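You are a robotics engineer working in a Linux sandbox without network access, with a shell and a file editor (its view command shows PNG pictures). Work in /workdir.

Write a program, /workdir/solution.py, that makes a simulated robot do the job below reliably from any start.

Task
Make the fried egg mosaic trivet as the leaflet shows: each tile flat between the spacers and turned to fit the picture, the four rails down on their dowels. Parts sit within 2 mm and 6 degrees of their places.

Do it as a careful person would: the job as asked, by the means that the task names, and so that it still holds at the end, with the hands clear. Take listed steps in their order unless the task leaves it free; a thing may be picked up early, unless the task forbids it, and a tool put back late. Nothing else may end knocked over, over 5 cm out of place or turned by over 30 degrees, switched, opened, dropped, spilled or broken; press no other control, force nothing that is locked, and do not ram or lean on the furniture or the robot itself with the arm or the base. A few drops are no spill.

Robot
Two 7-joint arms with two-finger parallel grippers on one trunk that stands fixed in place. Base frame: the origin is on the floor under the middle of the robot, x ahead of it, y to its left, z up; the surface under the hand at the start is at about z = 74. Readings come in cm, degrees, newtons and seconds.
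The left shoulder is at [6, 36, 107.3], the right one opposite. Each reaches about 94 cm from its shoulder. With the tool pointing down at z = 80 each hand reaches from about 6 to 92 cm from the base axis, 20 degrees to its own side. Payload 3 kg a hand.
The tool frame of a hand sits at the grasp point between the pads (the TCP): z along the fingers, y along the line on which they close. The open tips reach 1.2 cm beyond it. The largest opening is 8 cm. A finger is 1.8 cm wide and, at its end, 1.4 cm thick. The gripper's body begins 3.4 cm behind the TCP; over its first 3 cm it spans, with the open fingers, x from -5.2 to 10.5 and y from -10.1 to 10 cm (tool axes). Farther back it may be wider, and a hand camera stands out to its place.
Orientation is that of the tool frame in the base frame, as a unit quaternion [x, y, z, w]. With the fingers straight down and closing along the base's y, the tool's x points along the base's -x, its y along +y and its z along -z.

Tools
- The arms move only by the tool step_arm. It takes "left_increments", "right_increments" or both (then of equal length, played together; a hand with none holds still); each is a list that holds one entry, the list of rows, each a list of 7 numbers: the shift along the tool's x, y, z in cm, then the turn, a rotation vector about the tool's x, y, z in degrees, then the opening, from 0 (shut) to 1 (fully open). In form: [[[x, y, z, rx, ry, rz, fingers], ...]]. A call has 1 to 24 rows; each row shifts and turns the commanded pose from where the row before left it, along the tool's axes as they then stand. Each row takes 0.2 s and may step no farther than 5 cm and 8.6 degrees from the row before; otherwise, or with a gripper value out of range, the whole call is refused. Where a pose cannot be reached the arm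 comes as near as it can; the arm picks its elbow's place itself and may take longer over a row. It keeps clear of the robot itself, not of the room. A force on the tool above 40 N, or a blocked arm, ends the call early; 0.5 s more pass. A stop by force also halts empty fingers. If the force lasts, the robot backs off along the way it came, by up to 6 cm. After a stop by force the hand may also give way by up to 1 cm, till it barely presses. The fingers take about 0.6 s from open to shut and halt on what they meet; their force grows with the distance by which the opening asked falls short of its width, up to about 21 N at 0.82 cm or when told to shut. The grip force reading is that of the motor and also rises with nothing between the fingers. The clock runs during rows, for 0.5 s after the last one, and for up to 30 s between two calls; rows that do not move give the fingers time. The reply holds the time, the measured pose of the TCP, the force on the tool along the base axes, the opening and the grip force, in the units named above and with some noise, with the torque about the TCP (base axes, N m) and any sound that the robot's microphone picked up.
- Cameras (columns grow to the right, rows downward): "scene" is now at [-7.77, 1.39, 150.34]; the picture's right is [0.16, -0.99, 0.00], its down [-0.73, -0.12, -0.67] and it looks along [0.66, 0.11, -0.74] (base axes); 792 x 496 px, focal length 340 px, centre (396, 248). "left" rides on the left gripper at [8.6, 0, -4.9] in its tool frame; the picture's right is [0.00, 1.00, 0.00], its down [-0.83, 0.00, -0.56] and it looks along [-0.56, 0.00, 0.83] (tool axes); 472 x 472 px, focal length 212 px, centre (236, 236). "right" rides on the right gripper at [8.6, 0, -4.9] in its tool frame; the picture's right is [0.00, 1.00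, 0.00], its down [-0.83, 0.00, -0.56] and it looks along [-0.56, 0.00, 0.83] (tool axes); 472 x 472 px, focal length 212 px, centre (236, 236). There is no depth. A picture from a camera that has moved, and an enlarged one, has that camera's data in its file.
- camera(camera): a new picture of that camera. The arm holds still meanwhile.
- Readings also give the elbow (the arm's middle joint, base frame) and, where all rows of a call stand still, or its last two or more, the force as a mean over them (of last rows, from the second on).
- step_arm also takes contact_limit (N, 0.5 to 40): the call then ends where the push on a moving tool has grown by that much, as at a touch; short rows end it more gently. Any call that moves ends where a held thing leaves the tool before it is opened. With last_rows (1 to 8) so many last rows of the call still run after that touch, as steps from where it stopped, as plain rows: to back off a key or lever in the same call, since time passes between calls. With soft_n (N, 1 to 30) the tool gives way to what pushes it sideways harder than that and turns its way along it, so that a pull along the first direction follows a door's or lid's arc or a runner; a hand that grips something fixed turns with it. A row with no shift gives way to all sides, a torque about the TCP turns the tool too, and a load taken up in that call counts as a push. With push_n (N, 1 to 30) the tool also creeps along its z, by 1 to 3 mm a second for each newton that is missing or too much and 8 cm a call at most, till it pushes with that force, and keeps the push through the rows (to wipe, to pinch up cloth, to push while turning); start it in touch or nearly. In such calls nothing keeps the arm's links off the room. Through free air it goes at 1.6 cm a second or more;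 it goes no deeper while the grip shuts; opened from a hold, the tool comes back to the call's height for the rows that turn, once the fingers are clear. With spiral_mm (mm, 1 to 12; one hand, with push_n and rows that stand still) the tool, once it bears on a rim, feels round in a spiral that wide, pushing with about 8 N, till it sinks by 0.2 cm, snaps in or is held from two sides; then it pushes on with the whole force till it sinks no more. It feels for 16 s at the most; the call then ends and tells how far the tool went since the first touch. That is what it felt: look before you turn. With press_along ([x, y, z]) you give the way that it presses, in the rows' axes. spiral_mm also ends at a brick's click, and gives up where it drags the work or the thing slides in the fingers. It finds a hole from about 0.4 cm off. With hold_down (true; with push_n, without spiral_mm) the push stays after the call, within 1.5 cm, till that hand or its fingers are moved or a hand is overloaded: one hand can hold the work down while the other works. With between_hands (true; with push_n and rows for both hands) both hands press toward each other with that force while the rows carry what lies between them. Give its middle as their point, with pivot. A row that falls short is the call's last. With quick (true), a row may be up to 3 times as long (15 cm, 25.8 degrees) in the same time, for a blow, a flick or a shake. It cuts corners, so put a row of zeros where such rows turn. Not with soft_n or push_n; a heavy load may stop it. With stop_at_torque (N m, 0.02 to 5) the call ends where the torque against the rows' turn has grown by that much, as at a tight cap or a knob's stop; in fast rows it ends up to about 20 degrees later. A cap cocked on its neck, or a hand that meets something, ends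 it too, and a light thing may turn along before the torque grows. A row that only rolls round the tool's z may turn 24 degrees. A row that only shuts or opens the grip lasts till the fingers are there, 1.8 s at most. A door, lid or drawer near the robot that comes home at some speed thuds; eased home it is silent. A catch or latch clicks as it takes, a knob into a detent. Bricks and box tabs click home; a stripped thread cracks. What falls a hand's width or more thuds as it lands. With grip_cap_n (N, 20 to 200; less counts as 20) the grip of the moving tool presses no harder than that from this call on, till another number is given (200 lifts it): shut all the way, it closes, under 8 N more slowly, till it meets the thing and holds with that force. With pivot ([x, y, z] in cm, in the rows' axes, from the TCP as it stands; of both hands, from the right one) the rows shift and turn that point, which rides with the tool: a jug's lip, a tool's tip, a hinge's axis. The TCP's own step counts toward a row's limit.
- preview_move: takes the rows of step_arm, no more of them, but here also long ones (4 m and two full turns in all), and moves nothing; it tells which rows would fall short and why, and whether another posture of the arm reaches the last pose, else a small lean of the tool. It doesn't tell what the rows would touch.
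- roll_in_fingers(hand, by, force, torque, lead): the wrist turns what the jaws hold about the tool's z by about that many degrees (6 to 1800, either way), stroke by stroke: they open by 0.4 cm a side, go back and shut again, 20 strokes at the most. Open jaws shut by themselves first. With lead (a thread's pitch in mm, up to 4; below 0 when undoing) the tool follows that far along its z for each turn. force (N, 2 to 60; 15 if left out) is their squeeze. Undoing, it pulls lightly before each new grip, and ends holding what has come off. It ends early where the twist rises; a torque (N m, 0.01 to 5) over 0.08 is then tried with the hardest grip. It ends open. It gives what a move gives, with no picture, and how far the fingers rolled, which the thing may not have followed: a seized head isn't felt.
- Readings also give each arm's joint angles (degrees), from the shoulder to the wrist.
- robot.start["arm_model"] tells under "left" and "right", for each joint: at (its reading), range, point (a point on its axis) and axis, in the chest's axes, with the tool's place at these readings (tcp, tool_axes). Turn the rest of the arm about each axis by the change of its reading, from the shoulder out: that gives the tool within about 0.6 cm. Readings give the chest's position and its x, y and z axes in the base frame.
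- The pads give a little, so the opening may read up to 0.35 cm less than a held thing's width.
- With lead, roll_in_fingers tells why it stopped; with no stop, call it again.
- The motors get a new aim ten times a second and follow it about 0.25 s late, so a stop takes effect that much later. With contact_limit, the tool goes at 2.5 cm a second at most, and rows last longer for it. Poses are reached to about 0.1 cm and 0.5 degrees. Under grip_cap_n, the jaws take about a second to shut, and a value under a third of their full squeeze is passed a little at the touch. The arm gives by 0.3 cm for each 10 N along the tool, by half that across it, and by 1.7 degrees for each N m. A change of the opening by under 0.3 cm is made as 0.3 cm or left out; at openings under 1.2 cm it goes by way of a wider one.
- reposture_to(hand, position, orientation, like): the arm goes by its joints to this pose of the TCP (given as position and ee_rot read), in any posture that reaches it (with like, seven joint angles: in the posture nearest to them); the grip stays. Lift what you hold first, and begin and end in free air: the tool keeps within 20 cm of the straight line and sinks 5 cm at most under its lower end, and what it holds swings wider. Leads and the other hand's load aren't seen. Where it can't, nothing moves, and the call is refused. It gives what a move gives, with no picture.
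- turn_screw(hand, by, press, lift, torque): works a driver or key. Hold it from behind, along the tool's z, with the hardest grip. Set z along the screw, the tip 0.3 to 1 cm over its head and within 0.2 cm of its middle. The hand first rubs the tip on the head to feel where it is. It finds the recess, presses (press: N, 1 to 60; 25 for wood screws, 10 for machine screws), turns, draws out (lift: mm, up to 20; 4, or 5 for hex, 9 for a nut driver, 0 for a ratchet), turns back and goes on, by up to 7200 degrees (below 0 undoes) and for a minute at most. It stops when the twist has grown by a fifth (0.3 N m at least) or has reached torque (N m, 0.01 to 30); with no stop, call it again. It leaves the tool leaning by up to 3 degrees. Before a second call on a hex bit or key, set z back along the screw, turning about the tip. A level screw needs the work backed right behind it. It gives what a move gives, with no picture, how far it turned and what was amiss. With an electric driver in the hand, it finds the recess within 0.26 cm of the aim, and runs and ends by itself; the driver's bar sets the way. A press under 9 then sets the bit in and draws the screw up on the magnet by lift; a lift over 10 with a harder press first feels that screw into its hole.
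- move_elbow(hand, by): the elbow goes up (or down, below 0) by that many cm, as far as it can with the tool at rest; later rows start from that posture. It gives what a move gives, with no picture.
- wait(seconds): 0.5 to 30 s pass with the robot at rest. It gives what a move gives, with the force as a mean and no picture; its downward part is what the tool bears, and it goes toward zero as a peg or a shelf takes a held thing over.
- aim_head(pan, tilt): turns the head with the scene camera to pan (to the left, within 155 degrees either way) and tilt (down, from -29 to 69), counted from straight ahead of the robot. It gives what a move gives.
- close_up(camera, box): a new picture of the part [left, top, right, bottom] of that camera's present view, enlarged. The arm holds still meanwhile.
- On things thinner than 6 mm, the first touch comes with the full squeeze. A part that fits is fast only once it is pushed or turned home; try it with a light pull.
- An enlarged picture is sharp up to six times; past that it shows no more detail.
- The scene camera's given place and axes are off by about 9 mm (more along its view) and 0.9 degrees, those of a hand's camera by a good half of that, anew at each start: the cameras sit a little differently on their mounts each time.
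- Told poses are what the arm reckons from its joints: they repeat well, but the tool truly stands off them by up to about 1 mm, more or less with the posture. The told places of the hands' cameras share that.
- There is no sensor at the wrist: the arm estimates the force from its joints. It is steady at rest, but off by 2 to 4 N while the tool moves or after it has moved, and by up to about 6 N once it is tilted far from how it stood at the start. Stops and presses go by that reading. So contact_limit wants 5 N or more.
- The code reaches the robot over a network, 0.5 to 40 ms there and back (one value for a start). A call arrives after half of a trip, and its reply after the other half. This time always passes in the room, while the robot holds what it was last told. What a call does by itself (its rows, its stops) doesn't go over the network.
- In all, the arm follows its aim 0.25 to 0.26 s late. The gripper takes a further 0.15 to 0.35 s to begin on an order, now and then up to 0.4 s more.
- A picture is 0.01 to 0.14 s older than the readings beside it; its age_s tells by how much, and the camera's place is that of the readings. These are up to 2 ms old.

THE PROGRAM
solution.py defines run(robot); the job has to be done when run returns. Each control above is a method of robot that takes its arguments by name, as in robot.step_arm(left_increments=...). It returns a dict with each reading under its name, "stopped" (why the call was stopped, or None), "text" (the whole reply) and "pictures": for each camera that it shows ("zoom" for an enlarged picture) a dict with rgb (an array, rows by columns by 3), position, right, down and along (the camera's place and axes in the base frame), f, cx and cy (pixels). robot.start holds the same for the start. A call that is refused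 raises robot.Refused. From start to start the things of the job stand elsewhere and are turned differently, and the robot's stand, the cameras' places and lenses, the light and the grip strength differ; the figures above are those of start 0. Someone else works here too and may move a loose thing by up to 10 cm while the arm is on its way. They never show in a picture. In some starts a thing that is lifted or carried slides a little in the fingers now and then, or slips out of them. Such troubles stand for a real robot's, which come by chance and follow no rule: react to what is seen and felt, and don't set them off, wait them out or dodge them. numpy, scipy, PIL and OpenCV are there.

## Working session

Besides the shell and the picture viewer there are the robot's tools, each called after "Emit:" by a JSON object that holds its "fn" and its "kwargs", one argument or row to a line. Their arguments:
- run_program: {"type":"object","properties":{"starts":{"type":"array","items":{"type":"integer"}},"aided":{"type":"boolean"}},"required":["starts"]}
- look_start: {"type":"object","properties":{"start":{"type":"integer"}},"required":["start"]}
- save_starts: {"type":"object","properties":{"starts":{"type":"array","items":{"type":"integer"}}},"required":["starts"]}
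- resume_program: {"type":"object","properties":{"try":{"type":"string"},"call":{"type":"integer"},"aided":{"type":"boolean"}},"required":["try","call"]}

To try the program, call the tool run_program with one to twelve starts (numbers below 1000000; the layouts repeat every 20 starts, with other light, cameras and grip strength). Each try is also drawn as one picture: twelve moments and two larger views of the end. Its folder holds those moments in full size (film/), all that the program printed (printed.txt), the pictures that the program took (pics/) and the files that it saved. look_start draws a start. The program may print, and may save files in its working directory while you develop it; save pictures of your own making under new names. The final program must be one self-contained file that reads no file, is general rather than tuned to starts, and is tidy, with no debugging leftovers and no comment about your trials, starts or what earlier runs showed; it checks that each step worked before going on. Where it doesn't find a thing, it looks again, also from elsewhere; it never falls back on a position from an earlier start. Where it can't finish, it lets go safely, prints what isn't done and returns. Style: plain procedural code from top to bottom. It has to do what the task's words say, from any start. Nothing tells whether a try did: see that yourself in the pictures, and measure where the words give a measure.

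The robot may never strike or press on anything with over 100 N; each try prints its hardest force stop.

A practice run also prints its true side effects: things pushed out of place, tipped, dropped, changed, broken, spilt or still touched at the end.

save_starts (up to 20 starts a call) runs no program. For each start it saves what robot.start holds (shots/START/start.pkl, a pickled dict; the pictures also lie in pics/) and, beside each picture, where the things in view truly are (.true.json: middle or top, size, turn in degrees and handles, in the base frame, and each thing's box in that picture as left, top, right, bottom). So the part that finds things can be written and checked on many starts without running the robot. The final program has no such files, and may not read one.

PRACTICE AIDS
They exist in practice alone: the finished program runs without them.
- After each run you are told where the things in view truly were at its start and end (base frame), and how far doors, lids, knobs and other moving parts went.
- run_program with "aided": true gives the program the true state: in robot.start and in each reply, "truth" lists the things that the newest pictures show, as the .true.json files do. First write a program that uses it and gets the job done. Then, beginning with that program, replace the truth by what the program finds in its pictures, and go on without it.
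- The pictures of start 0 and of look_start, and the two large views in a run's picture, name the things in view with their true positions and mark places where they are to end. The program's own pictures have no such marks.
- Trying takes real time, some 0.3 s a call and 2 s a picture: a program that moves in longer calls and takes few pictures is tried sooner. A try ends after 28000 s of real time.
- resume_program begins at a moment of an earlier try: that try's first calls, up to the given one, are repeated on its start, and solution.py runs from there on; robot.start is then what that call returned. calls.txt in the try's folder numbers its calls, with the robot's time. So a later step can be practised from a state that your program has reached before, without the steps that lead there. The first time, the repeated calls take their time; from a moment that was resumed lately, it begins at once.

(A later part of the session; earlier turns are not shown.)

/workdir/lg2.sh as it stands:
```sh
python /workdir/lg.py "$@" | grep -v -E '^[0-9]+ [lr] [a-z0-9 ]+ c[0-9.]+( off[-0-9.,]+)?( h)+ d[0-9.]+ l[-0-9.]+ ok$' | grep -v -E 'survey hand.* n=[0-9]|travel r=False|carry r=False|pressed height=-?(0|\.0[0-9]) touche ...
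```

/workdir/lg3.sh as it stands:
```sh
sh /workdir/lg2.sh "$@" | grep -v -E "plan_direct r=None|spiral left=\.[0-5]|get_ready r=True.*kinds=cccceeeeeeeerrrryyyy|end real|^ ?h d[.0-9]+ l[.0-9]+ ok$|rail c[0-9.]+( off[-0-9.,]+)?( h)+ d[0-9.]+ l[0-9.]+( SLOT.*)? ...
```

Emit:
{"fn": "run_program", "kwargs": {
  "starts": [40,41,42,43,46,47,48,49,51,52,54,55]
}}

```text
start 40: the program ran to its end; ended at 645 s after 481 calls; force stops 0; side effects: none; picture: runs/027_start40/film.png
truly, at the start (base frame, cm): trivet base middle [69.3, 2.7, 75.9], turned -91.0 degrees; yolk tile middle [56.9, 26.9, 75.2], turned 82.0 degrees; edge tile middle [71.4, 19.3, 75.2], turned -89.0 degrees; edge tile middle [63.1, -12.7, 75.2], turned -95.0 degrees; corner tile middle [72.3, -14.1, 75.2], turned 156.0 degrees; frame rail middle [54.3, 2.9, 75.4], turned -91.0 degrees; yolk tile middle [63.6, 25.8, 75.2], turned -92.0 degrees; edge tile middle [78.0, -20.4, 75.2], turned -90.0 degrees; edge tile middle [71.1, 25.7, 75.2], turned 0.0 degrees; corner tile middle [70.5, -20.3, 75.2], turned 4.0 degrees; frame rail middle [82.5, 2.5, 75.4], turned -91.0 degrees; yolk tile middle [63.6, 20.2, 75.2], turned -76.0 degrees; edge tile middle [55.3, -18.5, 75.2], turned 39.0 degrees; edge tile middle [55.6, -12.6, 75.2], turned -7.0 degrees; corner tile middle [63.0, -20.2, 75.2], turned -2.0 degrees; frame rail middle [69.0, 36.0, 75.4], turned 133.0 degrees
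truly, at the end (base frame, cm): trivet base middle [69.4, 2.7, 75.9], turned -91.0 degrees; yolk tile middle [71.3, 0.7, 76.4], turned -91.0 degrees; edge tile middle [67.5, 8.8, 76.4], turned -1.0 degrees; edge tile middle [71.3, -3.4, 76.4], turned 179.0 degrees; corner tile middle [63.2, -3.2, 76.4], turned 179.0 degrees; frame rail middle [60.4, 2.0, 76.6], turned -91.0 degrees; yolk tile middle [67.3, 0.8, 76.4], turned 179.0 degrees; edge tile middle [63.4, 4.9, 76.4], turned 89.0 degrees; edge tile middle [71.4, 8.6, 76.4], turned 0.0 degrees; corner tile middle [75.3, -3.4, 76.4], turned -91.0 degrees; frame rail middle [78.3, 3.4, 76.6], turned 89.0 degrees; yolk tile middle [71.4, 4.7, 76.4], turned 0.0 degrees; edge tile middle [63.4, 0.8, 76.4], turned 89.0 degrees; edge tile middle [75.4, 0.7, 76.4], turned -91.0 degrees; corner tile middle [63.4, 8.8, 76.4], turned 89.0 degrees; frame rail middle [68.7, 11.7, 76.6], turned -1.0 degrees
The trivet is finished.

start 41: the program ran to its end; ended at 585 s after 438 calls; force stops 0; side effects: none; picture: runs/027_start41/film.png
truly, at the start (base frame, cm): trivet base middle [66.2, 1.2, 75.9], turned -90.0 degrees; yolk tile middle [52.6, 24.1, 75.2], turned -90.0 degrees; edge tile middle [66.1, 15.0, 75.2], turned -92.0 degrees; edge tile middle [60.3, -14.4, 75.2], turned -93.0 degrees; corner tile middle [67.8, -14.3, 75.2], turned 4.0 degrees; frame rail middle [51.2, 1.1, 75.4], turned -90.0 degrees; yolk tile middle [60.1, 24.1, 75.2], turned -91.0 degrees; edge tile middle [75.4, -21.8, 75.2], turned -89.0 degrees; edge tile middle [67.6, 24.2, 75.2], turned 2.0 degrees; corner tile middle [67.9, -21.8, 75.2], turned 5.0 degrees; frame rail middle [79.4, 1.3, 75.4],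 turned -90.0 degrees; yolk tile middle [60.1, 16.6, 75.2], turned 86.0 degrees; edge tile middle [52.9, -21.9, 75.2], turned 178.0 degrees; edge tile middle [52.8, -14.4, 75.2], turned -5.0 degrees; corner tile middle [60.4, -21.9, 75.2], turned -1.0 degrees; frame rail middle [64.0, 32.6, 75.4], turned 0.0 degrees
truly, at the end (base frame, cm): trivet base middle [66.3, 1.1, 75.9], turned -90.0 degrees; yolk tile middle [68.3, -0.8, 76.4], turned -89.0 degrees; edge tile middle [68.2, 7.2, 76.4], turned 0.0 degrees; edge tile middle [60.3, -0.9, 76.4], turned 91.0 degrees; corner tile middle [60.3, 7.1, 76.4], turned 91.0 degrees; frame rail middle [57.3, 0.3, 76.6], turned -90.0 degrees; yolk tile middle [64.3, -0.8, 76.4], turned 180.0 degrees; edge tile middle [64.3, -4.8, 76.4], turned 180.0 degrees; edge tile middle [64.3, 7.2, 76.4], turned 0.0 degrees; corner tile middle [72.2, 7.2, 76.4], turned 0.0 degrees; frame rail middle [75.3, 2.0, 76.6], turned -90.0 degrees; yolk tile middle [68.3, 3.1, 76.4], turned 1.0 degrees; edge tile middle [72.3, -0.8, 76.4], turned -90.0 degrees; edge tile middle [60.3, 3.2, 76.4], turned 90.0 degrees; corner tile middle [72.3, -4.8, 76.4], turned -90.0 degrees; frame rail middle [65.4, 10.1, 76.6], turned 0.0 degrees
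The trivet is finished.

start 42: the program ran to its end; ended at 597 s after 454 calls; force stops 0; side effects: none; picture: runs/027_start42/film.png
truly, at the start (base frame, cm): trivet base middle [57.7, 3.3, 75.9], turned -90.0 degrees; yolk tile middle [44.4, 26.3, 75.2], turned -91.0 degrees; edge tile middle [59.3, 18.8, 75.2], turned 177.0 degrees; edge tile middle [51.6, -12.2, 75.2], turned -94.0 degrees; corner tile middle [61.0, -10.9, 75.2], turned -103.0 degrees; frame rail middle [42.7, 3.4, 75.4], turned -90.0 degrees; yolk tile middle [51.9, 26.3, 75.2], turned -91.0 degrees; edge tile middle [66.6, -19.8, 75.2], turned -89.0 degrees; edge tile middle [59.4, 26.3, 75.2], turned 1.0 degrees; corner tile middle [59.1, -19.7, 75.2], turned 5.0 degrees; frame rail middle [70.6, 4.8, 75.4], turned -92.0 degrees; yolk tile middle [53.7, 18.4, 75.2], turned -20.0 degrees; edge tile middle [44.1, -19.7, 75.2], turned 177.0 degrees; edge tile middle [45.4, -12.6, 75.2], turned -156.0 degrees; corner tile middle [51.6, -19.7, 75.2], turned -2.0 degrees; frame rail middle [55.9, 34.8, 75.4], turned 0.0 degrees
truly, at the end (base frame, cm): trivet base middle [55.5, 5.4, 75.9], turned -90.0 degrees; yolk tile middle [53.5, 3.4, 76.4], turned -180.0 degrees; edge tile middle [61.5, 7.4, 76.4], turned -90.0 degrees; edge tile middle [49.6, 3.4, 76.4], turned 90.0 degrees; corner tile middle [61.6, 11.4, 76.4], turned -1.0 degrees; frame rail middle [64.5, 6.2, 76.6], turned -90.0 degrees; yolk tile middle [57.6, 7.4, 76.4], turned 0.0 degrees; edge tile middle [53.5, -0.6, 76.4], turned 180.0 degrees; edge tile middle [53.5, 11.5, 76.4], turned 0.0 degrees; corner tile middle [61.5, -0.6, 76.4], turned -91.0 degrees; frame rail middle [54.8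, 14.4, 76.6], turned 180.0 degrees; yolk tile middle [57.5, 3.4, 76.4], turned -90.0 degrees; edge tile middle [49.5, 7.5, 76.4], turned 90.0 degrees; edge tile middle [57.4, -0.6, 76.4], turned 180.0 degrees; corner tile middle [49.5, -0.5, 76.4], turned -180.0 degrees; frame rail middle [46.5, 4.7, 76.6], turned -90.0 degrees
The trivet is finished.

start 43: the program ran to its end; ended at 582 s after 435 calls; force stops 0; side effects: none; picture: runs/027_start43/film.png
truly, at the start (base frame, cm): trivet base middle [61.1, -3.2, 75.9], turned -91.0 degrees; yolk tile middle [47.9, 20.0, 75.2], turned -91.0 degrees; edge tile middle [62.8, 12.3, 75.2], turned 176.0 degrees; edge tile middle [54.9, -18.6, 75.2], turned -95.0 degrees; corner tile middle [62.4, -18.7, 75.2], turned 3.0 degrees; frame rail middle [46.1, -3.0, 75.4], turned -91.0 degrees; yolk tile middle [55.4, 19.9, 75.2], turned -92.0 degrees; edge tile middle [69.8, -26.3, 75.2], turned -90.0 degrees; edge tile middle [62.9, 19.8, 75.2], turned 0.0 degrees; corner tile middle [62.3, -26.2, 75.2], turned 4.0 degrees; frame rail middle [74.3, -3.4, 75.4], turned -91.0 degrees; yolk tile middle [53.8, 14.1, 75.2], turned 75.0 degrees; edge tile middle [46.2, -24.8, 75.2], turned -160.0 degrees; edge tile middle [47.4, -18.5, 75.2], turned -7.0 degrees; corner tile middle [54.8, -26.1, 75.2], turned -2.0 degrees; frame rail middle [59.6, 28.3, 75.4], turned -1.0 degrees
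truly, at the end (base frame, cm): trivet base middle [60.6, -2.8, 75.9], turned -93.0 degrees; yolk tile middle [58.5, -4.8, 76.4], turned 177.0 degrees; edge tile middle [66.8, -1.1, 76.4], turned -93.0 degrees; edge tile middle [62.9, 3.0, 76.4], turned -3.0 degrees; corner tile middle [54.4, -8.6, 76.4], turned 177.0 degrees; frame rail middle [51.6, -3.3, 76.6], turned -93.0 degrees; yolk tile middle [62.7, -0.9, 76.4], turned -3.0 degrees; edge tile middle [62.4, -9.0, 76.4], turned 177.0 degrees; edge tile middle [58.3, -8.8, 76.4], turned 177.0 degrees; corner tile middle [66.4, -9.1, 76.4], turned -93.0 degrees; frame rail middle [60.2, 6.2, 76.6], turned 177.0 degrees; yolk tile middle [58.7, -0.8, 76.4], turned 87.0 degrees; edge tile middle [54.5, -4.6, 76.4], turned 88.0 degrees; edge tile middle [54.7, -0.6, 76.4], turned 87.0 degrees; corner tile middle [66.9, 2.9, 76.4], turned -3.0 degrees; frame rail middle [61.0, -11.9, 76.6], turned 177.0 degrees
The trivet is finished.

start 46: the program ran to its end; ended at 591 s after 449 calls; force stops 0; side effects: none; picture: runs/027_start46/film.png
truly, at the start (base frame, cm): trivet base middle [57.9, 10.5, 75.9], turned -89.0 degrees; yolk tile middle [44.2, 33.4, 75.2], turned -90.0 degrees; edge tile middle [59.3, 26.0, 75.2], turned 178.0 degrees; edge tile middle [53.1, -3.2, 75.2], turned -70.0 degrees; corner tile middle [59.6, -5.0, 75.2], turned 4.0 degrees; frame rail middle [43.0, 10.4, 75.4], turned -89.0 degrees; yolk tile middle [51.7, 33.5, 75.2], turned -90.0 degrees; edge tile middle [67.2, -12.4, 75.2], turned -88.0 degrees; edge tile middle [60.7, 35.4, 75.2], turned 35.0 degrees; corner tile middle [59.7, -12.5, 75.2], turned 6.0 degrees; frame rail middle [71.1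, 10.6, 75.4], turned -89.0 degrees; yolk tile middle [51.8, 26.0, 75.2], turned 86.0 degrees; edge tile middle [45.9, -12.6, 75.2], turned 73.0 degrees; edge tile middle [44.6, -5.1, 75.2], turned -5.0 degrees; corner tile middle [52.2, -12.5, 75.2], turned -1.0 degrees; frame rail middle [55.6, 42.0, 75.4], turned 1.0 degrees
truly, at the end (base frame, cm): trivet base middle [58.0, 10.5, 75.9], turned -89.0 degrees; yolk tile middle [60.0, 8.5, 76.4], turned -89.0 degrees; edge tile middle [64.0, 12.6, 76.4], turned -89.0 degrees; edge tile middle [56.1, 4.5, 76.4], turned -179.0 degrees; corner tile middle [51.9, 16.5, 76.4], turned 91.0 degrees; frame rail middle [49.0, 9.6, 76.6], turned -89.0 degrees; yolk tile middle [56.0, 8.5, 76.4], turned -180.0 degrees; edge tile middle [51.9, 12.4, 76.4], turned 90.0 degrees; edge tile middle [51.9, 8.4, 76.4], turned 91.0 degrees; corner tile middle [63.9, 16.6, 76.4], turned 1.0 degrees; frame rail middle [57.1, 19.5, 76.6], turned -179.0 degrees; yolk tile middle [59.9, 12.6, 76.4], turned 1.0 degrees; edge tile middle [60.0, 4.6, 76.4], turned -179.0 degrees; edge tile middle [59.9, 16.5, 76.4], turned 1.0 degrees; corner tile middle [64.0, 4.6, 76.4], turned -89.0 degrees; frame rail middle [67.0, 11.4, 76.6], turned -89.0 degrees
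The trivet is finished.

start 47: the program ran to its end; ended at 581 s after 428 calls; force stops 0; side effects: none; picture: runs/027_start47/film.png
truly, at the start (base frame, cm): trivet base middle [58.9, 14.3, 75.9], turned -91.0 degrees; yolk tile middle [46.6, 37.1, 75.2], turned 57.0 degrees; edge tile middle [60.7, 29.7, 75.2], turned 176.0 degrees; edge tile middle [52.7, -1.2, 75.2], turned -95.0 degrees; corner tile middle [60.2, -1.3, 75.2], turned 3.0 degrees; frame rail middle [43.9, 14.5, 75.4], turned -91.0 degrees; yolk tile middle [53.3, 37.3, 75.2], turned -92.0 degrees; edge tile middle [67.6, -8.9, 75.2], turned -90.0 degrees; edge tile middle [60.8, 37.2, 75.2], turned 0.0 degrees; corner tile middle [61.5, -10.0, 75.2], turned 55.0 degrees; frame rail middle [72.1, 14.1, 75.4], turned -91.0 degrees; yolk tile middle [53.2, 29.8, 75.2], turned 85.0 degrees; edge tile middle [45.1, -8.5, 75.2], turned 177.0 degrees; edge tile middle [45.3, -1.9, 75.2], turned 92.0 degrees; corner tile middle [52.6, -8.7, 75.2], turned -2.0 degrees; frame rail middle [57.4, 45.8, 75.4], turned -1.0 degrees
truly, at the end (base frame, cm): trivet base middle [58.6, 14.1, 75.9], turned -89.0 degrees; yolk tile middle [60.6, 12.1, 76.4], turned -90.0 degrees; edge tile middle [64.6, 16.1, 76.4], turned -90.0 degrees; edge tile middle [60.5, 20.1, 76.4], turned 1.0 degrees; corner tile middle [52.6, 20.1, 76.4], turned 91.0 degrees; frame rail middle [49.6, 13.2, 76.6], turned -89.0 degrees; yolk tile middle [56.6, 12.0, 76.4], turned 180.0 degrees; edge tile middle [56.6, 8.0, 76.4], turned -179.0 degrees; edge tile middle [52.6, 16.0, 76.4], turned 91.0 degrees; corner tile middle [64.6, 20.1, 76.4], turned 0.0 degrees; frame rail middle [57.7, 23.1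, 76.6], turned -180.0 degrees; yolk tile middle [60.6, 16.1, 76.4], turned 1.0 degrees; edge tile middle [60.7, 8.1, 76.4], turned -180.0 degrees; edge tile middle [52.6, 12.0, 76.4], turned 90.0 degrees; corner tile middle [64.7, 8.1, 76.4], turned -89.0 degrees; frame rail middle [67.6, 15.0, 76.6], turned -89.0 degrees
The trivet is finished.

start 48: the program ran to its end; ended at 607 s after 465 calls; force stops 0; side effects: none; picture: runs/027_start48/film.png
truly, at the start (base frame, cm): trivet base middle [57.6, 2.1, 75.9], turned -87.0 degrees; yolk tile middle [42.8, 24.2, 75.2], turned -87.0 degrees; edge tile middle [60.1, 16.8, 75.2], turned -58.0 degrees; edge tile middle [52.5, -13.8, 75.2], turned -90.0 degrees; corner tile middle [60.0, -13.3, 75.2], turned 7.0 degrees; frame rail middle [42.6, 1.2, 75.4], turned -87.0 degrees; yolk tile middle [50.2, 24.7, 75.2], turned -88.0 degrees; edge tile middle [67.1, -19.3, 75.2], turned -6.0 degrees; edge tile middle [57.7, 25.1, 75.2], turned 5.0 degrees; corner tile middle [60.4, -20.8, 75.2], turned 8.0 degrees; frame rail middle [70.8, 2.8, 75.4], turned -87.0 degrees; yolk tile middle [50.7, 17.2, 75.2], turned 89.0 degrees; edge tile middle [45.5, -21.7, 75.2], turned -179.0 degrees; edge tile middle [45.0, -14.2, 75.2], turned -2.0 degrees; corner tile middle [54.7, -21.6, 75.2], turned -155.0 degrees; frame rail middle [53.7, 33.4, 75.4], turned 3.0 degrees
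truly, at the end (base frame, cm): trivet base middle [57.6, 2.1, 75.9], turned -87.0 degrees; yolk tile middle [59.8, 0.2, 76.4], turned -87.0 degrees; edge tile middle [63.5, 4.5, 76.4], turned -86.0 degrees; edge tile middle [59.2, 8.2, 76.4], turned 3.0 degrees; corner tile middle [63.3, 8.4, 76.4], turned 4.0 degrees; frame rail middle [59.0, -6.8, 76.6], turned 3.0 degrees; yolk tile middle [55.7, 0.0, 76.4], turned -177.0 degrees; edge tile middle [56.0, -4.0, 76.4], turned -177.0 degrees; edge tile middle [60.0, -3.8, 76.4], turned -177.0 degrees; corner tile middle [63.9, -3.6, 76.4], turned -86.0 degrees; frame rail middle [56.3, 11.0, 76.6], turned -177.0 degrees; yolk tile middle [59.5, 4.2, 76.4], turned 3.0 degrees; edge tile middle [51.7, -0.2, 76.4], turned 93.0 degrees; edge tile middle [51.5, 3.7, 76.4], turned 93.0 degrees; corner tile middle [52.0, -4.3, 76.4], turned -176.0 degrees; frame rail middle [48.7, 0.8, 76.6], turned 94.0 degrees
The trivet is finished.

start 49: the program ran to its end; ended at 609 s after 442 calls; force stops 0; side effects: none; picture: runs/027_start49/film.png
truly, at the start (base frame, cm): trivet base middle [67.3, 4.6, 75.9], turned -92.0 degrees; yolk tile middle [54.9, 30.0, 75.2], turned 125.0 degrees; edge tile middle [69.3, 20.1, 75.2], turned 176.0 degrees; edge tile middle [61.7, -10.0, 75.2], turned 173.0 degrees; corner tile middle [68.4, -10.9, 75.2], turned 2.0 degrees; frame rail middle [52.3, 5.0, 75.4], turned -92.0 degrees; yolk tile middle [62.0, 27.8, 75.2], turned -92.0 degrees; edge tile middle [75.7, -17.2, 75.2], turned 114.0 degrees; edge tile middle [69.5, 27.6, 75.2], turned 0.0 degrees; corner tile middle [68.2, -18.4, 75.2], turned 3.0 degrees; frame rail middle [80.5, 4.2,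 75.4], turned -92.0 degrees; yolk tile middle [61.8, 20.3, 75.2], turned 84.0 degrees; edge tile middle [52.5, -16.5, 75.2], turned -124.0 degrees; edge tile middle [54.0, -8.8, 75.2], turned -79.0 degrees; corner tile middle [60.7, -18.2, 75.2], turned -3.0 degrees; frame rail middle [66.2, 36.2, 75.4], turned -2.0 degrees
truly, at the end (base frame, cm): trivet base middle [67.4, 4.6, 75.9], turned -92.0 degrees; yolk tile middle [69.3, 2.6, 76.4], turned -91.0 degrees; edge tile middle [69.5, 10.5, 76.4], turned -1.0 degrees; edge tile middle [73.4, 6.5, 76.4], turned -91.0 degrees; corner tile middle [73.5, 10.5, 76.4], turned -2.0 degrees; frame rail middle [58.3, 4.0, 76.6], turned -92.0 degrees; yolk tile middle [65.3, 2.7, 76.4], turned 178.0 degrees; edge tile middle [65.2, -1.3, 76.4], turned 178.0 degrees; edge tile middle [73.3, 2.4, 76.4], turned -91.0 degrees; corner tile middle [73.2, -1.6, 76.4], turned -92.0 degrees; frame rail middle [76.4, 5.2, 76.6], turned 89.0 degrees; yolk tile middle [69.5, 6.6, 76.4], turned -1.0 degrees; edge tile middle [61.4, 6.8, 76.4], turned 88.0 degrees; edge tile middle [61.3, 2.8, 76.4], turned 89.0 degrees; corner tile middle [61.2, -1.2, 76.4], turned 179.0 degrees; frame rail middle [66.8, 13.6, 76.6], turned -1.0 degrees
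The trivet is finished.

start 51: the program ran to its end; ended at 578 s after 438 calls; force stops 0; side effects: none; picture: runs/027_start51/film.png
truly, at the start (base frame, cm): trivet base middle [57.0, 16.1, 75.9], turned -90.0 degrees; yolk tile middle [43.0, 37.2, 75.2], turned -32.0 degrees; edge tile middle [59.1, 29.9, 75.2], turned 67.0 degrees; edge tile middle [51.0, 0.6, 75.2], turned -94.0 degrees; corner tile middle [58.5, 0.6, 75.2], turned 4.0 degrees; frame rail middle [42.0, 16.1, 75.4], turned -90.0 degrees; yolk tile middle [50.9, 39.1, 75.2], turned -91.0 degrees; edge tile middle [66.0, -6.8, 75.2], turned -89.0 degrees; edge tile middle [57.0, 37.7, 75.2], turned 152.0 degrees; corner tile middle [58.5, -6.9, 75.2], turned 5.0 degrees; frame rail middle [70.2, 16.2, 75.4], turned -90.0 degrees; yolk tile middle [50.9, 31.6, 75.2], turned 86.0 degrees; edge tile middle [43.5, -6.9, 75.2], turned 178.0 degrees; edge tile middle [43.5, 0.6, 75.2], turned -6.0 degrees; corner tile middle [51.0, -6.9, 75.2], turned -1.0 degrees; frame rail middle [54.8, 47.6, 75.4], turned 0.0 degrees
truly, at the end (base frame, cm): trivet base middle [57.0, 16.1, 75.9], turned -90.0 degrees; yolk tile middle [59.0, 14.1, 76.4], turned -90.0 degrees; edge tile middle [58.9, 22.2, 76.4], turned 0.0 degrees; edge tile middle [63.0, 18.2, 76.4], turned -90.0 degrees; corner tile middle [63.0, 22.2, 76.4], turned 1.0 degrees; frame rail middle [48.0, 15.3, 76.6], turned -90.0 degrees; yolk tile middle [55.0, 14.1, 76.4], turned 180.0 degrees; edge tile middle [51.0, 18.1, 76.4], turned 91.0 degrees; edge tile middle [62.9, 14.2, 76.4], turned -90.0 degrees; corner tile middle [63.0, 10.1, 76.4], turned -90.0 degrees; frame rail middle [56.2, 25.2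, 76.6], turned -180.0 degrees; yolk tile middle [59.0, 18.2, 76.4], turned 1.0 degrees; edge tile middle [55.0, 10.2, 76.4], turned -180.0 degrees; edge tile middle [51.0, 14.1, 76.4], turned 90.0 degrees; corner tile middle [51.0, 10.1, 76.4], turned -180.0 degrees; frame rail middle [66.0, 17.0, 76.6], turned -90.0 degrees
The trivet is finished.

start 52: the program ran to its end; ended at 566 s after 423 calls; force stops 0; side effects: none; picture: runs/027_start52/film.png
truly, at the start (base frame, cm): trivet base middle [58.1, 13.7, 75.9], turned -94.0 degrees; yolk tile middle [46.0, 36.1, 75.2], turned -91.0 degrees; edge tile middle [61.6, 28.9, 75.2], turned 28.0 degrees; edge tile middle [51.1, -1.4, 75.2], turned -98.0 degrees; corner tile middle [58.6, -1.9, 75.2], turned 0.0 degrees; frame rail middle [43.1, 14.6, 75.4], turned -94.0 degrees; yolk tile middle [53.6, 37.0, 75.2], turned -95.0 degrees; edge tile middle [63.9, -10.1, 75.2], turned -15.0 degrees; edge tile middle [61.1, 36.5, 75.2], turned -2.0 degrees; corner tile middle [58.1, -9.4, 75.2], turned 1.0 degrees; frame rail middle [71.3, 12.8, 75.4], turned -94.0 degrees; yolk tile middle [53.1, 29.5, 75.2], turned 82.0 degrees; edge tile middle [43.1, -7.5, 75.2], turned -175.0 degrees; edge tile middle [43.6, -0.9, 75.2], turned -10.0 degrees; corner tile middle [52.5, -8.1, 75.2], turned -111.0 degrees; frame rail middle [58.2, 45.2, 75.4], turned -4.0 degrees
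truly, at the end (base frame, cm): trivet base middle [58.2, 13.7, 75.9], turned -94.0 degrees; yolk tile middle [60.0, 11.5, 76.4], turned -94.0 degrees; edge tile middle [56.5, 19.8, 76.4], turned -3.0 degrees; edge tile middle [60.6, 19.5, 76.4], turned -4.0 degrees; corner tile middle [64.5, 19.3, 76.4], turned -4.0 degrees; frame rail middle [49.1, 13.4, 76.6], turned -93.0 degrees; yolk tile middle [56.1, 11.8, 76.4], turned 176.0 degrees; edge tile middle [52.3, 16.1, 76.4], turned 86.0 degrees; edge tile middle [55.8, 7.7, 76.4], turned 176.0 degrees; corner tile middle [63.8, 7.3, 76.4], turned -94.0 degrees; frame rail middle [58.0, 22.7, 76.6], turned 176.0 degrees; yolk tile middle [60.3, 15.5, 76.4], turned -3.0 degrees; edge tile middle [59.8, 7.6, 76.4], turned 176.0 degrees; edge tile middle [52.0, 12.1, 76.4], turned 86.0 degrees; corner tile middle [51.8, 8.0, 76.4], turned 176.0 degrees; frame rail middle [67.2, 13.9, 76.6], turned -94.0 degrees
The trivet is finished.

start 54: the program ran to its end; ended at 560 s after 434 calls; force stops 0; side effects: none; picture: runs/027_start54/film.png
truly, at the start (base frame, cm): trivet base middle [66.8, 4.7, 75.9], turned -90.0 degrees; yolk tile middle [53.4, 27.8, 75.2], turned -91.0 degrees; edge tile middle [68.3, 20.2, 75.2], turned 177.0 degrees; edge tile middle [60.7, -10.7, 75.2], turned -94.0 degrees; corner tile middle [68.2, -10.8, 75.2], turned 3.0 degrees; frame rail middle [51.8, 4.8, 75.4], turned -90.0 degrees; yolk tile middle [59.3, 26.0, 75.2], turned 81.0 degrees; edge tile middle [75.6, -18.3, 75.2], turned -89.0 degrees; edge tile middle [68.4, 27.7, 75.2], turned 1.0 degrees; corner tile middle [66.7, -17.6, 75.2], turned 84.0 degrees; frame rail middle [80.0,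 4.7, 75.4], turned -90.0 degrees; yolk tile middle [60.8, 20.3, 75.2], turned 85.0 degrees; edge tile middle [53.1, -18.2, 75.2], turned 177.0 degrees; edge tile middle [53.2, -10.7, 75.2], turned -6.0 degrees; corner tile middle [60.6, -18.2, 75.2], turned -2.0 degrees; frame rail middle [64.9, 36.3, 75.4], turned 0.0 degrees
truly, at the end (base frame, cm): trivet base middle [66.8, 4.8, 75.9], turned -90.0 degrees; yolk tile middle [68.8, 2.8, 76.4], turned -90.0 degrees; edge tile middle [72.9, 6.8, 76.4], turned -90.0 degrees; edge tile middle [60.8, 2.8, 76.4], turned 89.0 degrees; corner tile middle [60.9, 10.8, 76.4], turned 90.0 degrees; frame rail middle [57.8, 4.0, 76.6], turned -90.0 degrees; yolk tile middle [64.8, 6.8, 76.4], turned 90.0 degrees; edge tile middle [64.7, -1.2, 76.4], turned 180.0 degrees; edge tile middle [72.8, 2.8, 76.4], turned -90.0 degrees; corner tile middle [72.7, -1.3, 76.4], turned -91.0 degrees; frame rail middle [75.8, 5.6, 76.6], turned -90.0 degrees; yolk tile middle [68.8, 6.8, 76.4], turned 0.0 degrees; edge tile middle [68.7, -1.2, 76.4], turned 180.0 degrees; edge tile middle [60.8, 6.8, 76.4], turned 90.0 degrees; corner tile middle [72.8, 10.7, 76.4], turned -1.0 degrees; frame rail middle [66.0, 13.8, 76.6], turned 0.0 degrees
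The trivet is finished.

start 55: the program ran to its end; ended at 626 s after 470 calls; force stops 0; side effects: none; picture: runs/027_start55/film.png
truly, at the start (base frame, cm): trivet base middle [56.4, 8.5, 75.9], turned -91.0 degrees; yolk tile middle [43.2, 31.7, 75.2], turned -91.0 degrees; edge tile middle [58.1, 24.0, 75.2], turned 176.0 degrees; edge tile middle [50.3, -7.8, 75.2], turned -15.0 degrees; corner tile middle [57.7, -7.0, 75.2], turned 3.0 degrees; frame rail middle [41.4, 8.7, 75.4], turned -91.0 degrees; yolk tile middle [51.9, 29.9, 75.2], turned 150.0 degrees; edge tile middle [65.1, -14.6, 75.2], turned -90.0 degrees; edge tile middle [59.7, 29.5, 75.2], turned -16.0 degrees; corner tile middle [57.6, -14.5, 75.2], turned 4.0 degrees; frame rail middle [69.6, 8.3, 75.4], turned -91.0 degrees; yolk tile middle [50.6, 24.1, 75.2], turned 85.0 degrees; edge tile middle [42.6, -14.3, 75.2], turned 177.0 degrees; edge tile middle [42.7, -6.8, 75.2], turned -7.0 degrees; corner tile middle [50.1, -14.4, 75.2], turned -2.0 degrees; frame rail middle [54.8, 40.0, 75.4], turned -1.0 degrees
truly, at the end (base frame, cm): trivet base middle [56.5, 8.5, 75.9], turned -91.0 degrees; yolk tile middle [58.4, 6.5, 76.4], turned -91.0 degrees; edge tile middle [62.5, 10.4, 76.4], turned -91.0 degrees; edge tile middle [58.5, 14.4, 76.4], turned -1.0 degrees; corner tile middle [50.5, 14.6, 76.4], turned 90.0 degrees; frame rail middle [57.2, -0.5, 76.6], turned -1.0 degrees; yolk tile middle [58.5, 10.5, 76.4], turned -1.0 degrees; edge tile middle [54.4, 2.6, 76.4], turned 179.0 degrees; edge tile middle [50.5, 10.6, 76.4], turned 89.0 degrees; corner tile middle [62.5, 14.4, 76.4], turned -1.0 degrees; frame rail middle [65.5, 9.2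, 76.6], turned 89.0 degrees; yolk tile middle [54.4, 10.6, 76.4], turned 89.0 degrees; edge tile middle [58.5, 2.5, 76.4], turned 179.0 degrees; edge tile middle [50.4, 6.5, 76.4], turned 89.0 degrees; corner tile middle [62.4, 2.4, 76.4], turned -91.0 degrees; frame rail middle [47.5, 7.9, 76.6], turned -91.0 degrees
The trivet is finished.
```

```bash
cd /workdir && ls && sh lg3.sh '027_*' | cut -c1-200 | head -100
```

```text
build.py
col.py
dev.py
ed.py
exp.py
exp.txt
exp2.py
geo1.py
geo2.py
geo3.py
geo4.py
geo5.py
geo6.py
hooks.py
inject.txt
jp.py
lg.py
lg.sh
lg2.sh
lg3.sh
lib0.py
multi.py
pics
runs
sheet.py
shots
show.py
solution.py
src
start0
t10.py
t_alias.py
t_cal.py
t_dow.py
t_dow2.py
t_f.py
t_f2.py
t_f3.py
t_held.py
t_hem.py
t_mat.py
t_new.py
t_plan.py
t_rail.py
t_res.py
t_res2.py
t_res3.py
t_spot.py
t_state.py
t_stray.py
t_syn.py
t_x.py
tidy1.py
tmp
== 027_start40
124 l far edge 1 c1.56
    126 sight_part r=None
    126 take r=False
127 l far edge 1 c1.30 SHIFTEDr=[-1.09 -.90 0 .02 -.01 -.05] h d.46 l-.04 ok
163 l far edge 2 c4.47 h d.49 l.39 SLOT[.02 .09 .15 .34 .03 .01] share=1.00 face=1.00
242 l right edge 2 c7.52 off.70,0
    243 plan_relay hand=left to=[71.48 18.61 -.30 0 0 -.81] part=[78.52 18.22] grip=[0 0 .55 0 0 -90] cost=4.39
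    334 plan_relay hand=right to=[58.99 -13.27 -.30 0 0 -.88] part=[78.12 -12.88] grip=[0 0 .55 0 0 90] cost=6.31
350 l far left corner c4.67 off0,-.70 HELDheld=([-.07 -.04 -.10 -4.44 -.21 .39], 1.00) base=([.03 .24 .03 .16 -.17 .28], .90) h d.45 l.44 ok
    442 plan_relay hand=left to=[71.55 18.79 .10 0 0 179.21] part=[82.49 2.52] grip=[1.50 .28 .72 0 20.38 178.84] cost=19.50
== 027_start41
401 l far rail c11.32 off3.22,0 lean15.69,0
    402 plan_relay hand=left to=[68.15 17.16 .10 0 0 .51] part=[79.39 1.29] grip=[1.50 .13 .42 0 9.42 179.75] cost=12.56
    420 pressed height=-.01 touched=False
    424 pressed height=.01 touched=False
    428 pressed height=0 touched=False
== 027_start42
    15 survey hand=right n=None mount=[.20 -.18 -.48 -.16 .24 -.21] z=76.00 base=[57.75 3.39 0 0 0 -.37]
    98 plan_relay hand=left to=[49.89 26.45 -.30 0 0 -.78] part=[53.69 18.31] grip=[-.30 -.70 .55 0 0 -90] cost=10.16
== 027_start43
263 r far left corner c3.12 off.70,0 HELDheld=([-.02 .13 .05 -.06 -3.78 -.05], 1.00) base=([-.08 .11 .04 -.04 -.07 .35], .93) h d.55 l.56 ok
409 r left rail c8.08 off-3.00,0
    410 plan_relay hand=right to=[63.42 13.01 .10 0 0 177.52] part=[74.36 -3.45] grip=[0 .22 .59 -10 0 0] cost=6.44
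 h d.77 l.99
== 027_start46
181 l near edge 1 c.75
    183 sight_part r=None
    183 take r=False
184 l near edge 1 c.18
    186 sight_part r=None
    186 take r=False
    410 plan_relay hand=left to=[59.85 26.57 .10 0 0 -179.36] part=[71.14 10.74] grip=[0 .22 .59 0 15.69 179.32] cost=13.74
== 027_start47
106 l far edge 1 c.47 HELDheld=([-.01 .05 -.31 1.22 .05 .05], .90) base=([.02 .03 -.03 -.03 -.02 .07], .97) d.17 l.02 ok
== 027_start48
124 l left edge 1 c.42
    131 STOP why=in row 4 (left hand): the held thing left the tool at=[65.54 18.19 79.46] F=[-1.20 -.40 -.70] w=0
    137 spot_stray centre=[65.54 18.19] r=[65.50 18.23 -.26 .05 .29 95.28] score=.93 side=False truth=()
255 r right edge 2 c2.47
    257 sight_part r=None
    257 take r=False
258 r right edge 2 c1.68
    260 sight_part r=None
    260 take r=False
406 r far rail c2.06
    414 STOP why=in row 6 (right hand): the held thing left the tool at=[61.03 -16.30 79.62] F=[-.10 -.70 1.00] w=0
    420 spot_stray centre=[61.03 -16.30] r=[59.71 -20.58 .04 .48 .34 27.28] score=1.00 side=False truth=()
== 027_start49
    403 plan_relay hand=left to=[69.80 20.65 .10 0 0 178.53] part=[80.45 4.33] grip=[0 .28 .72 0 20.38 178.84] cost=14.61
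== 027_start51
142 l far edge 2 c1.77
    149 take r=False
    155 spot_stray centre=[59.06 30.01] r=[67.28 29.95 -.25 -1.02 -.50 63.75] score=.98 side=False truth=()
== 027_start52
160 l left edge 2 c2.04 HELDheld=([-.02 -.03 -.42 -.01 -1.42 -.20], 1.00) base=([-.03 -.03 -.02 -.04 .08 .04], .96) d.06 l.09 ok
== 027_start54
314 l far left corner c6.44 off0,-.70
    316 sight_part r=None
    316 take r=False
317 l far left corner c3.54 off.70,0
    319 sight_part r=None
    319 take r=False
409 l far rail c8.76 off1.72,0 lean15.69,0
    410 plan_relay hand=left to=[69.01 21.01 .10 0 0 -.23] part=[80.16 4.87] grip=[0 .13 .42 0 9.42 179.75] cost=10.23
== 027_start55
31 l far left yolk c.59
    38 take r=False
    44 spot_stray centre=[52.11 29.87] r=[53.91 34.88 -.21 -1.23 -.46 151.39] score=.99 side=False truth=()
    415 pressed height=0 touched=False
    419 pressed height=-.01 touched=False
    423 pressed height=.01 touched=False
429 r far rail c16.05 off-4.72,0 lean0,-10
    430 plan_relay hand=right to=[58.22 -7.51 .10 0 0 -1.00] part=[69.67 8.16] grip=[-3.00 .28 .72 -13.00 0 0] cost=11.42
```

```bash
cd /workdir && python build.py final && wc solution.py && awk 'length>106 {print FILENAME": "FNR": "length}' solution.py; cat build.py
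```

```text
1831 lines
 1830 10251 80915 solution.py
solution.py: 1222: 110
import glob,sys
src=''.join(open(f).read() for f in sorted(glob.glob('/workdir/src/*.py')))
import re
if 'final' in sys.argv: src=re.sub(r'(?m)^ *note\(.*\n','',src)
else:
    for f in sys.argv[1:]: src+='\n'+open(f).read()
    src+=open('/workdir/hooks.py').read()
open('/workdir/solution.py','w').write(src); compile(src,'solution.py','exec'); print(len(src.split('\n')),'lines')
```

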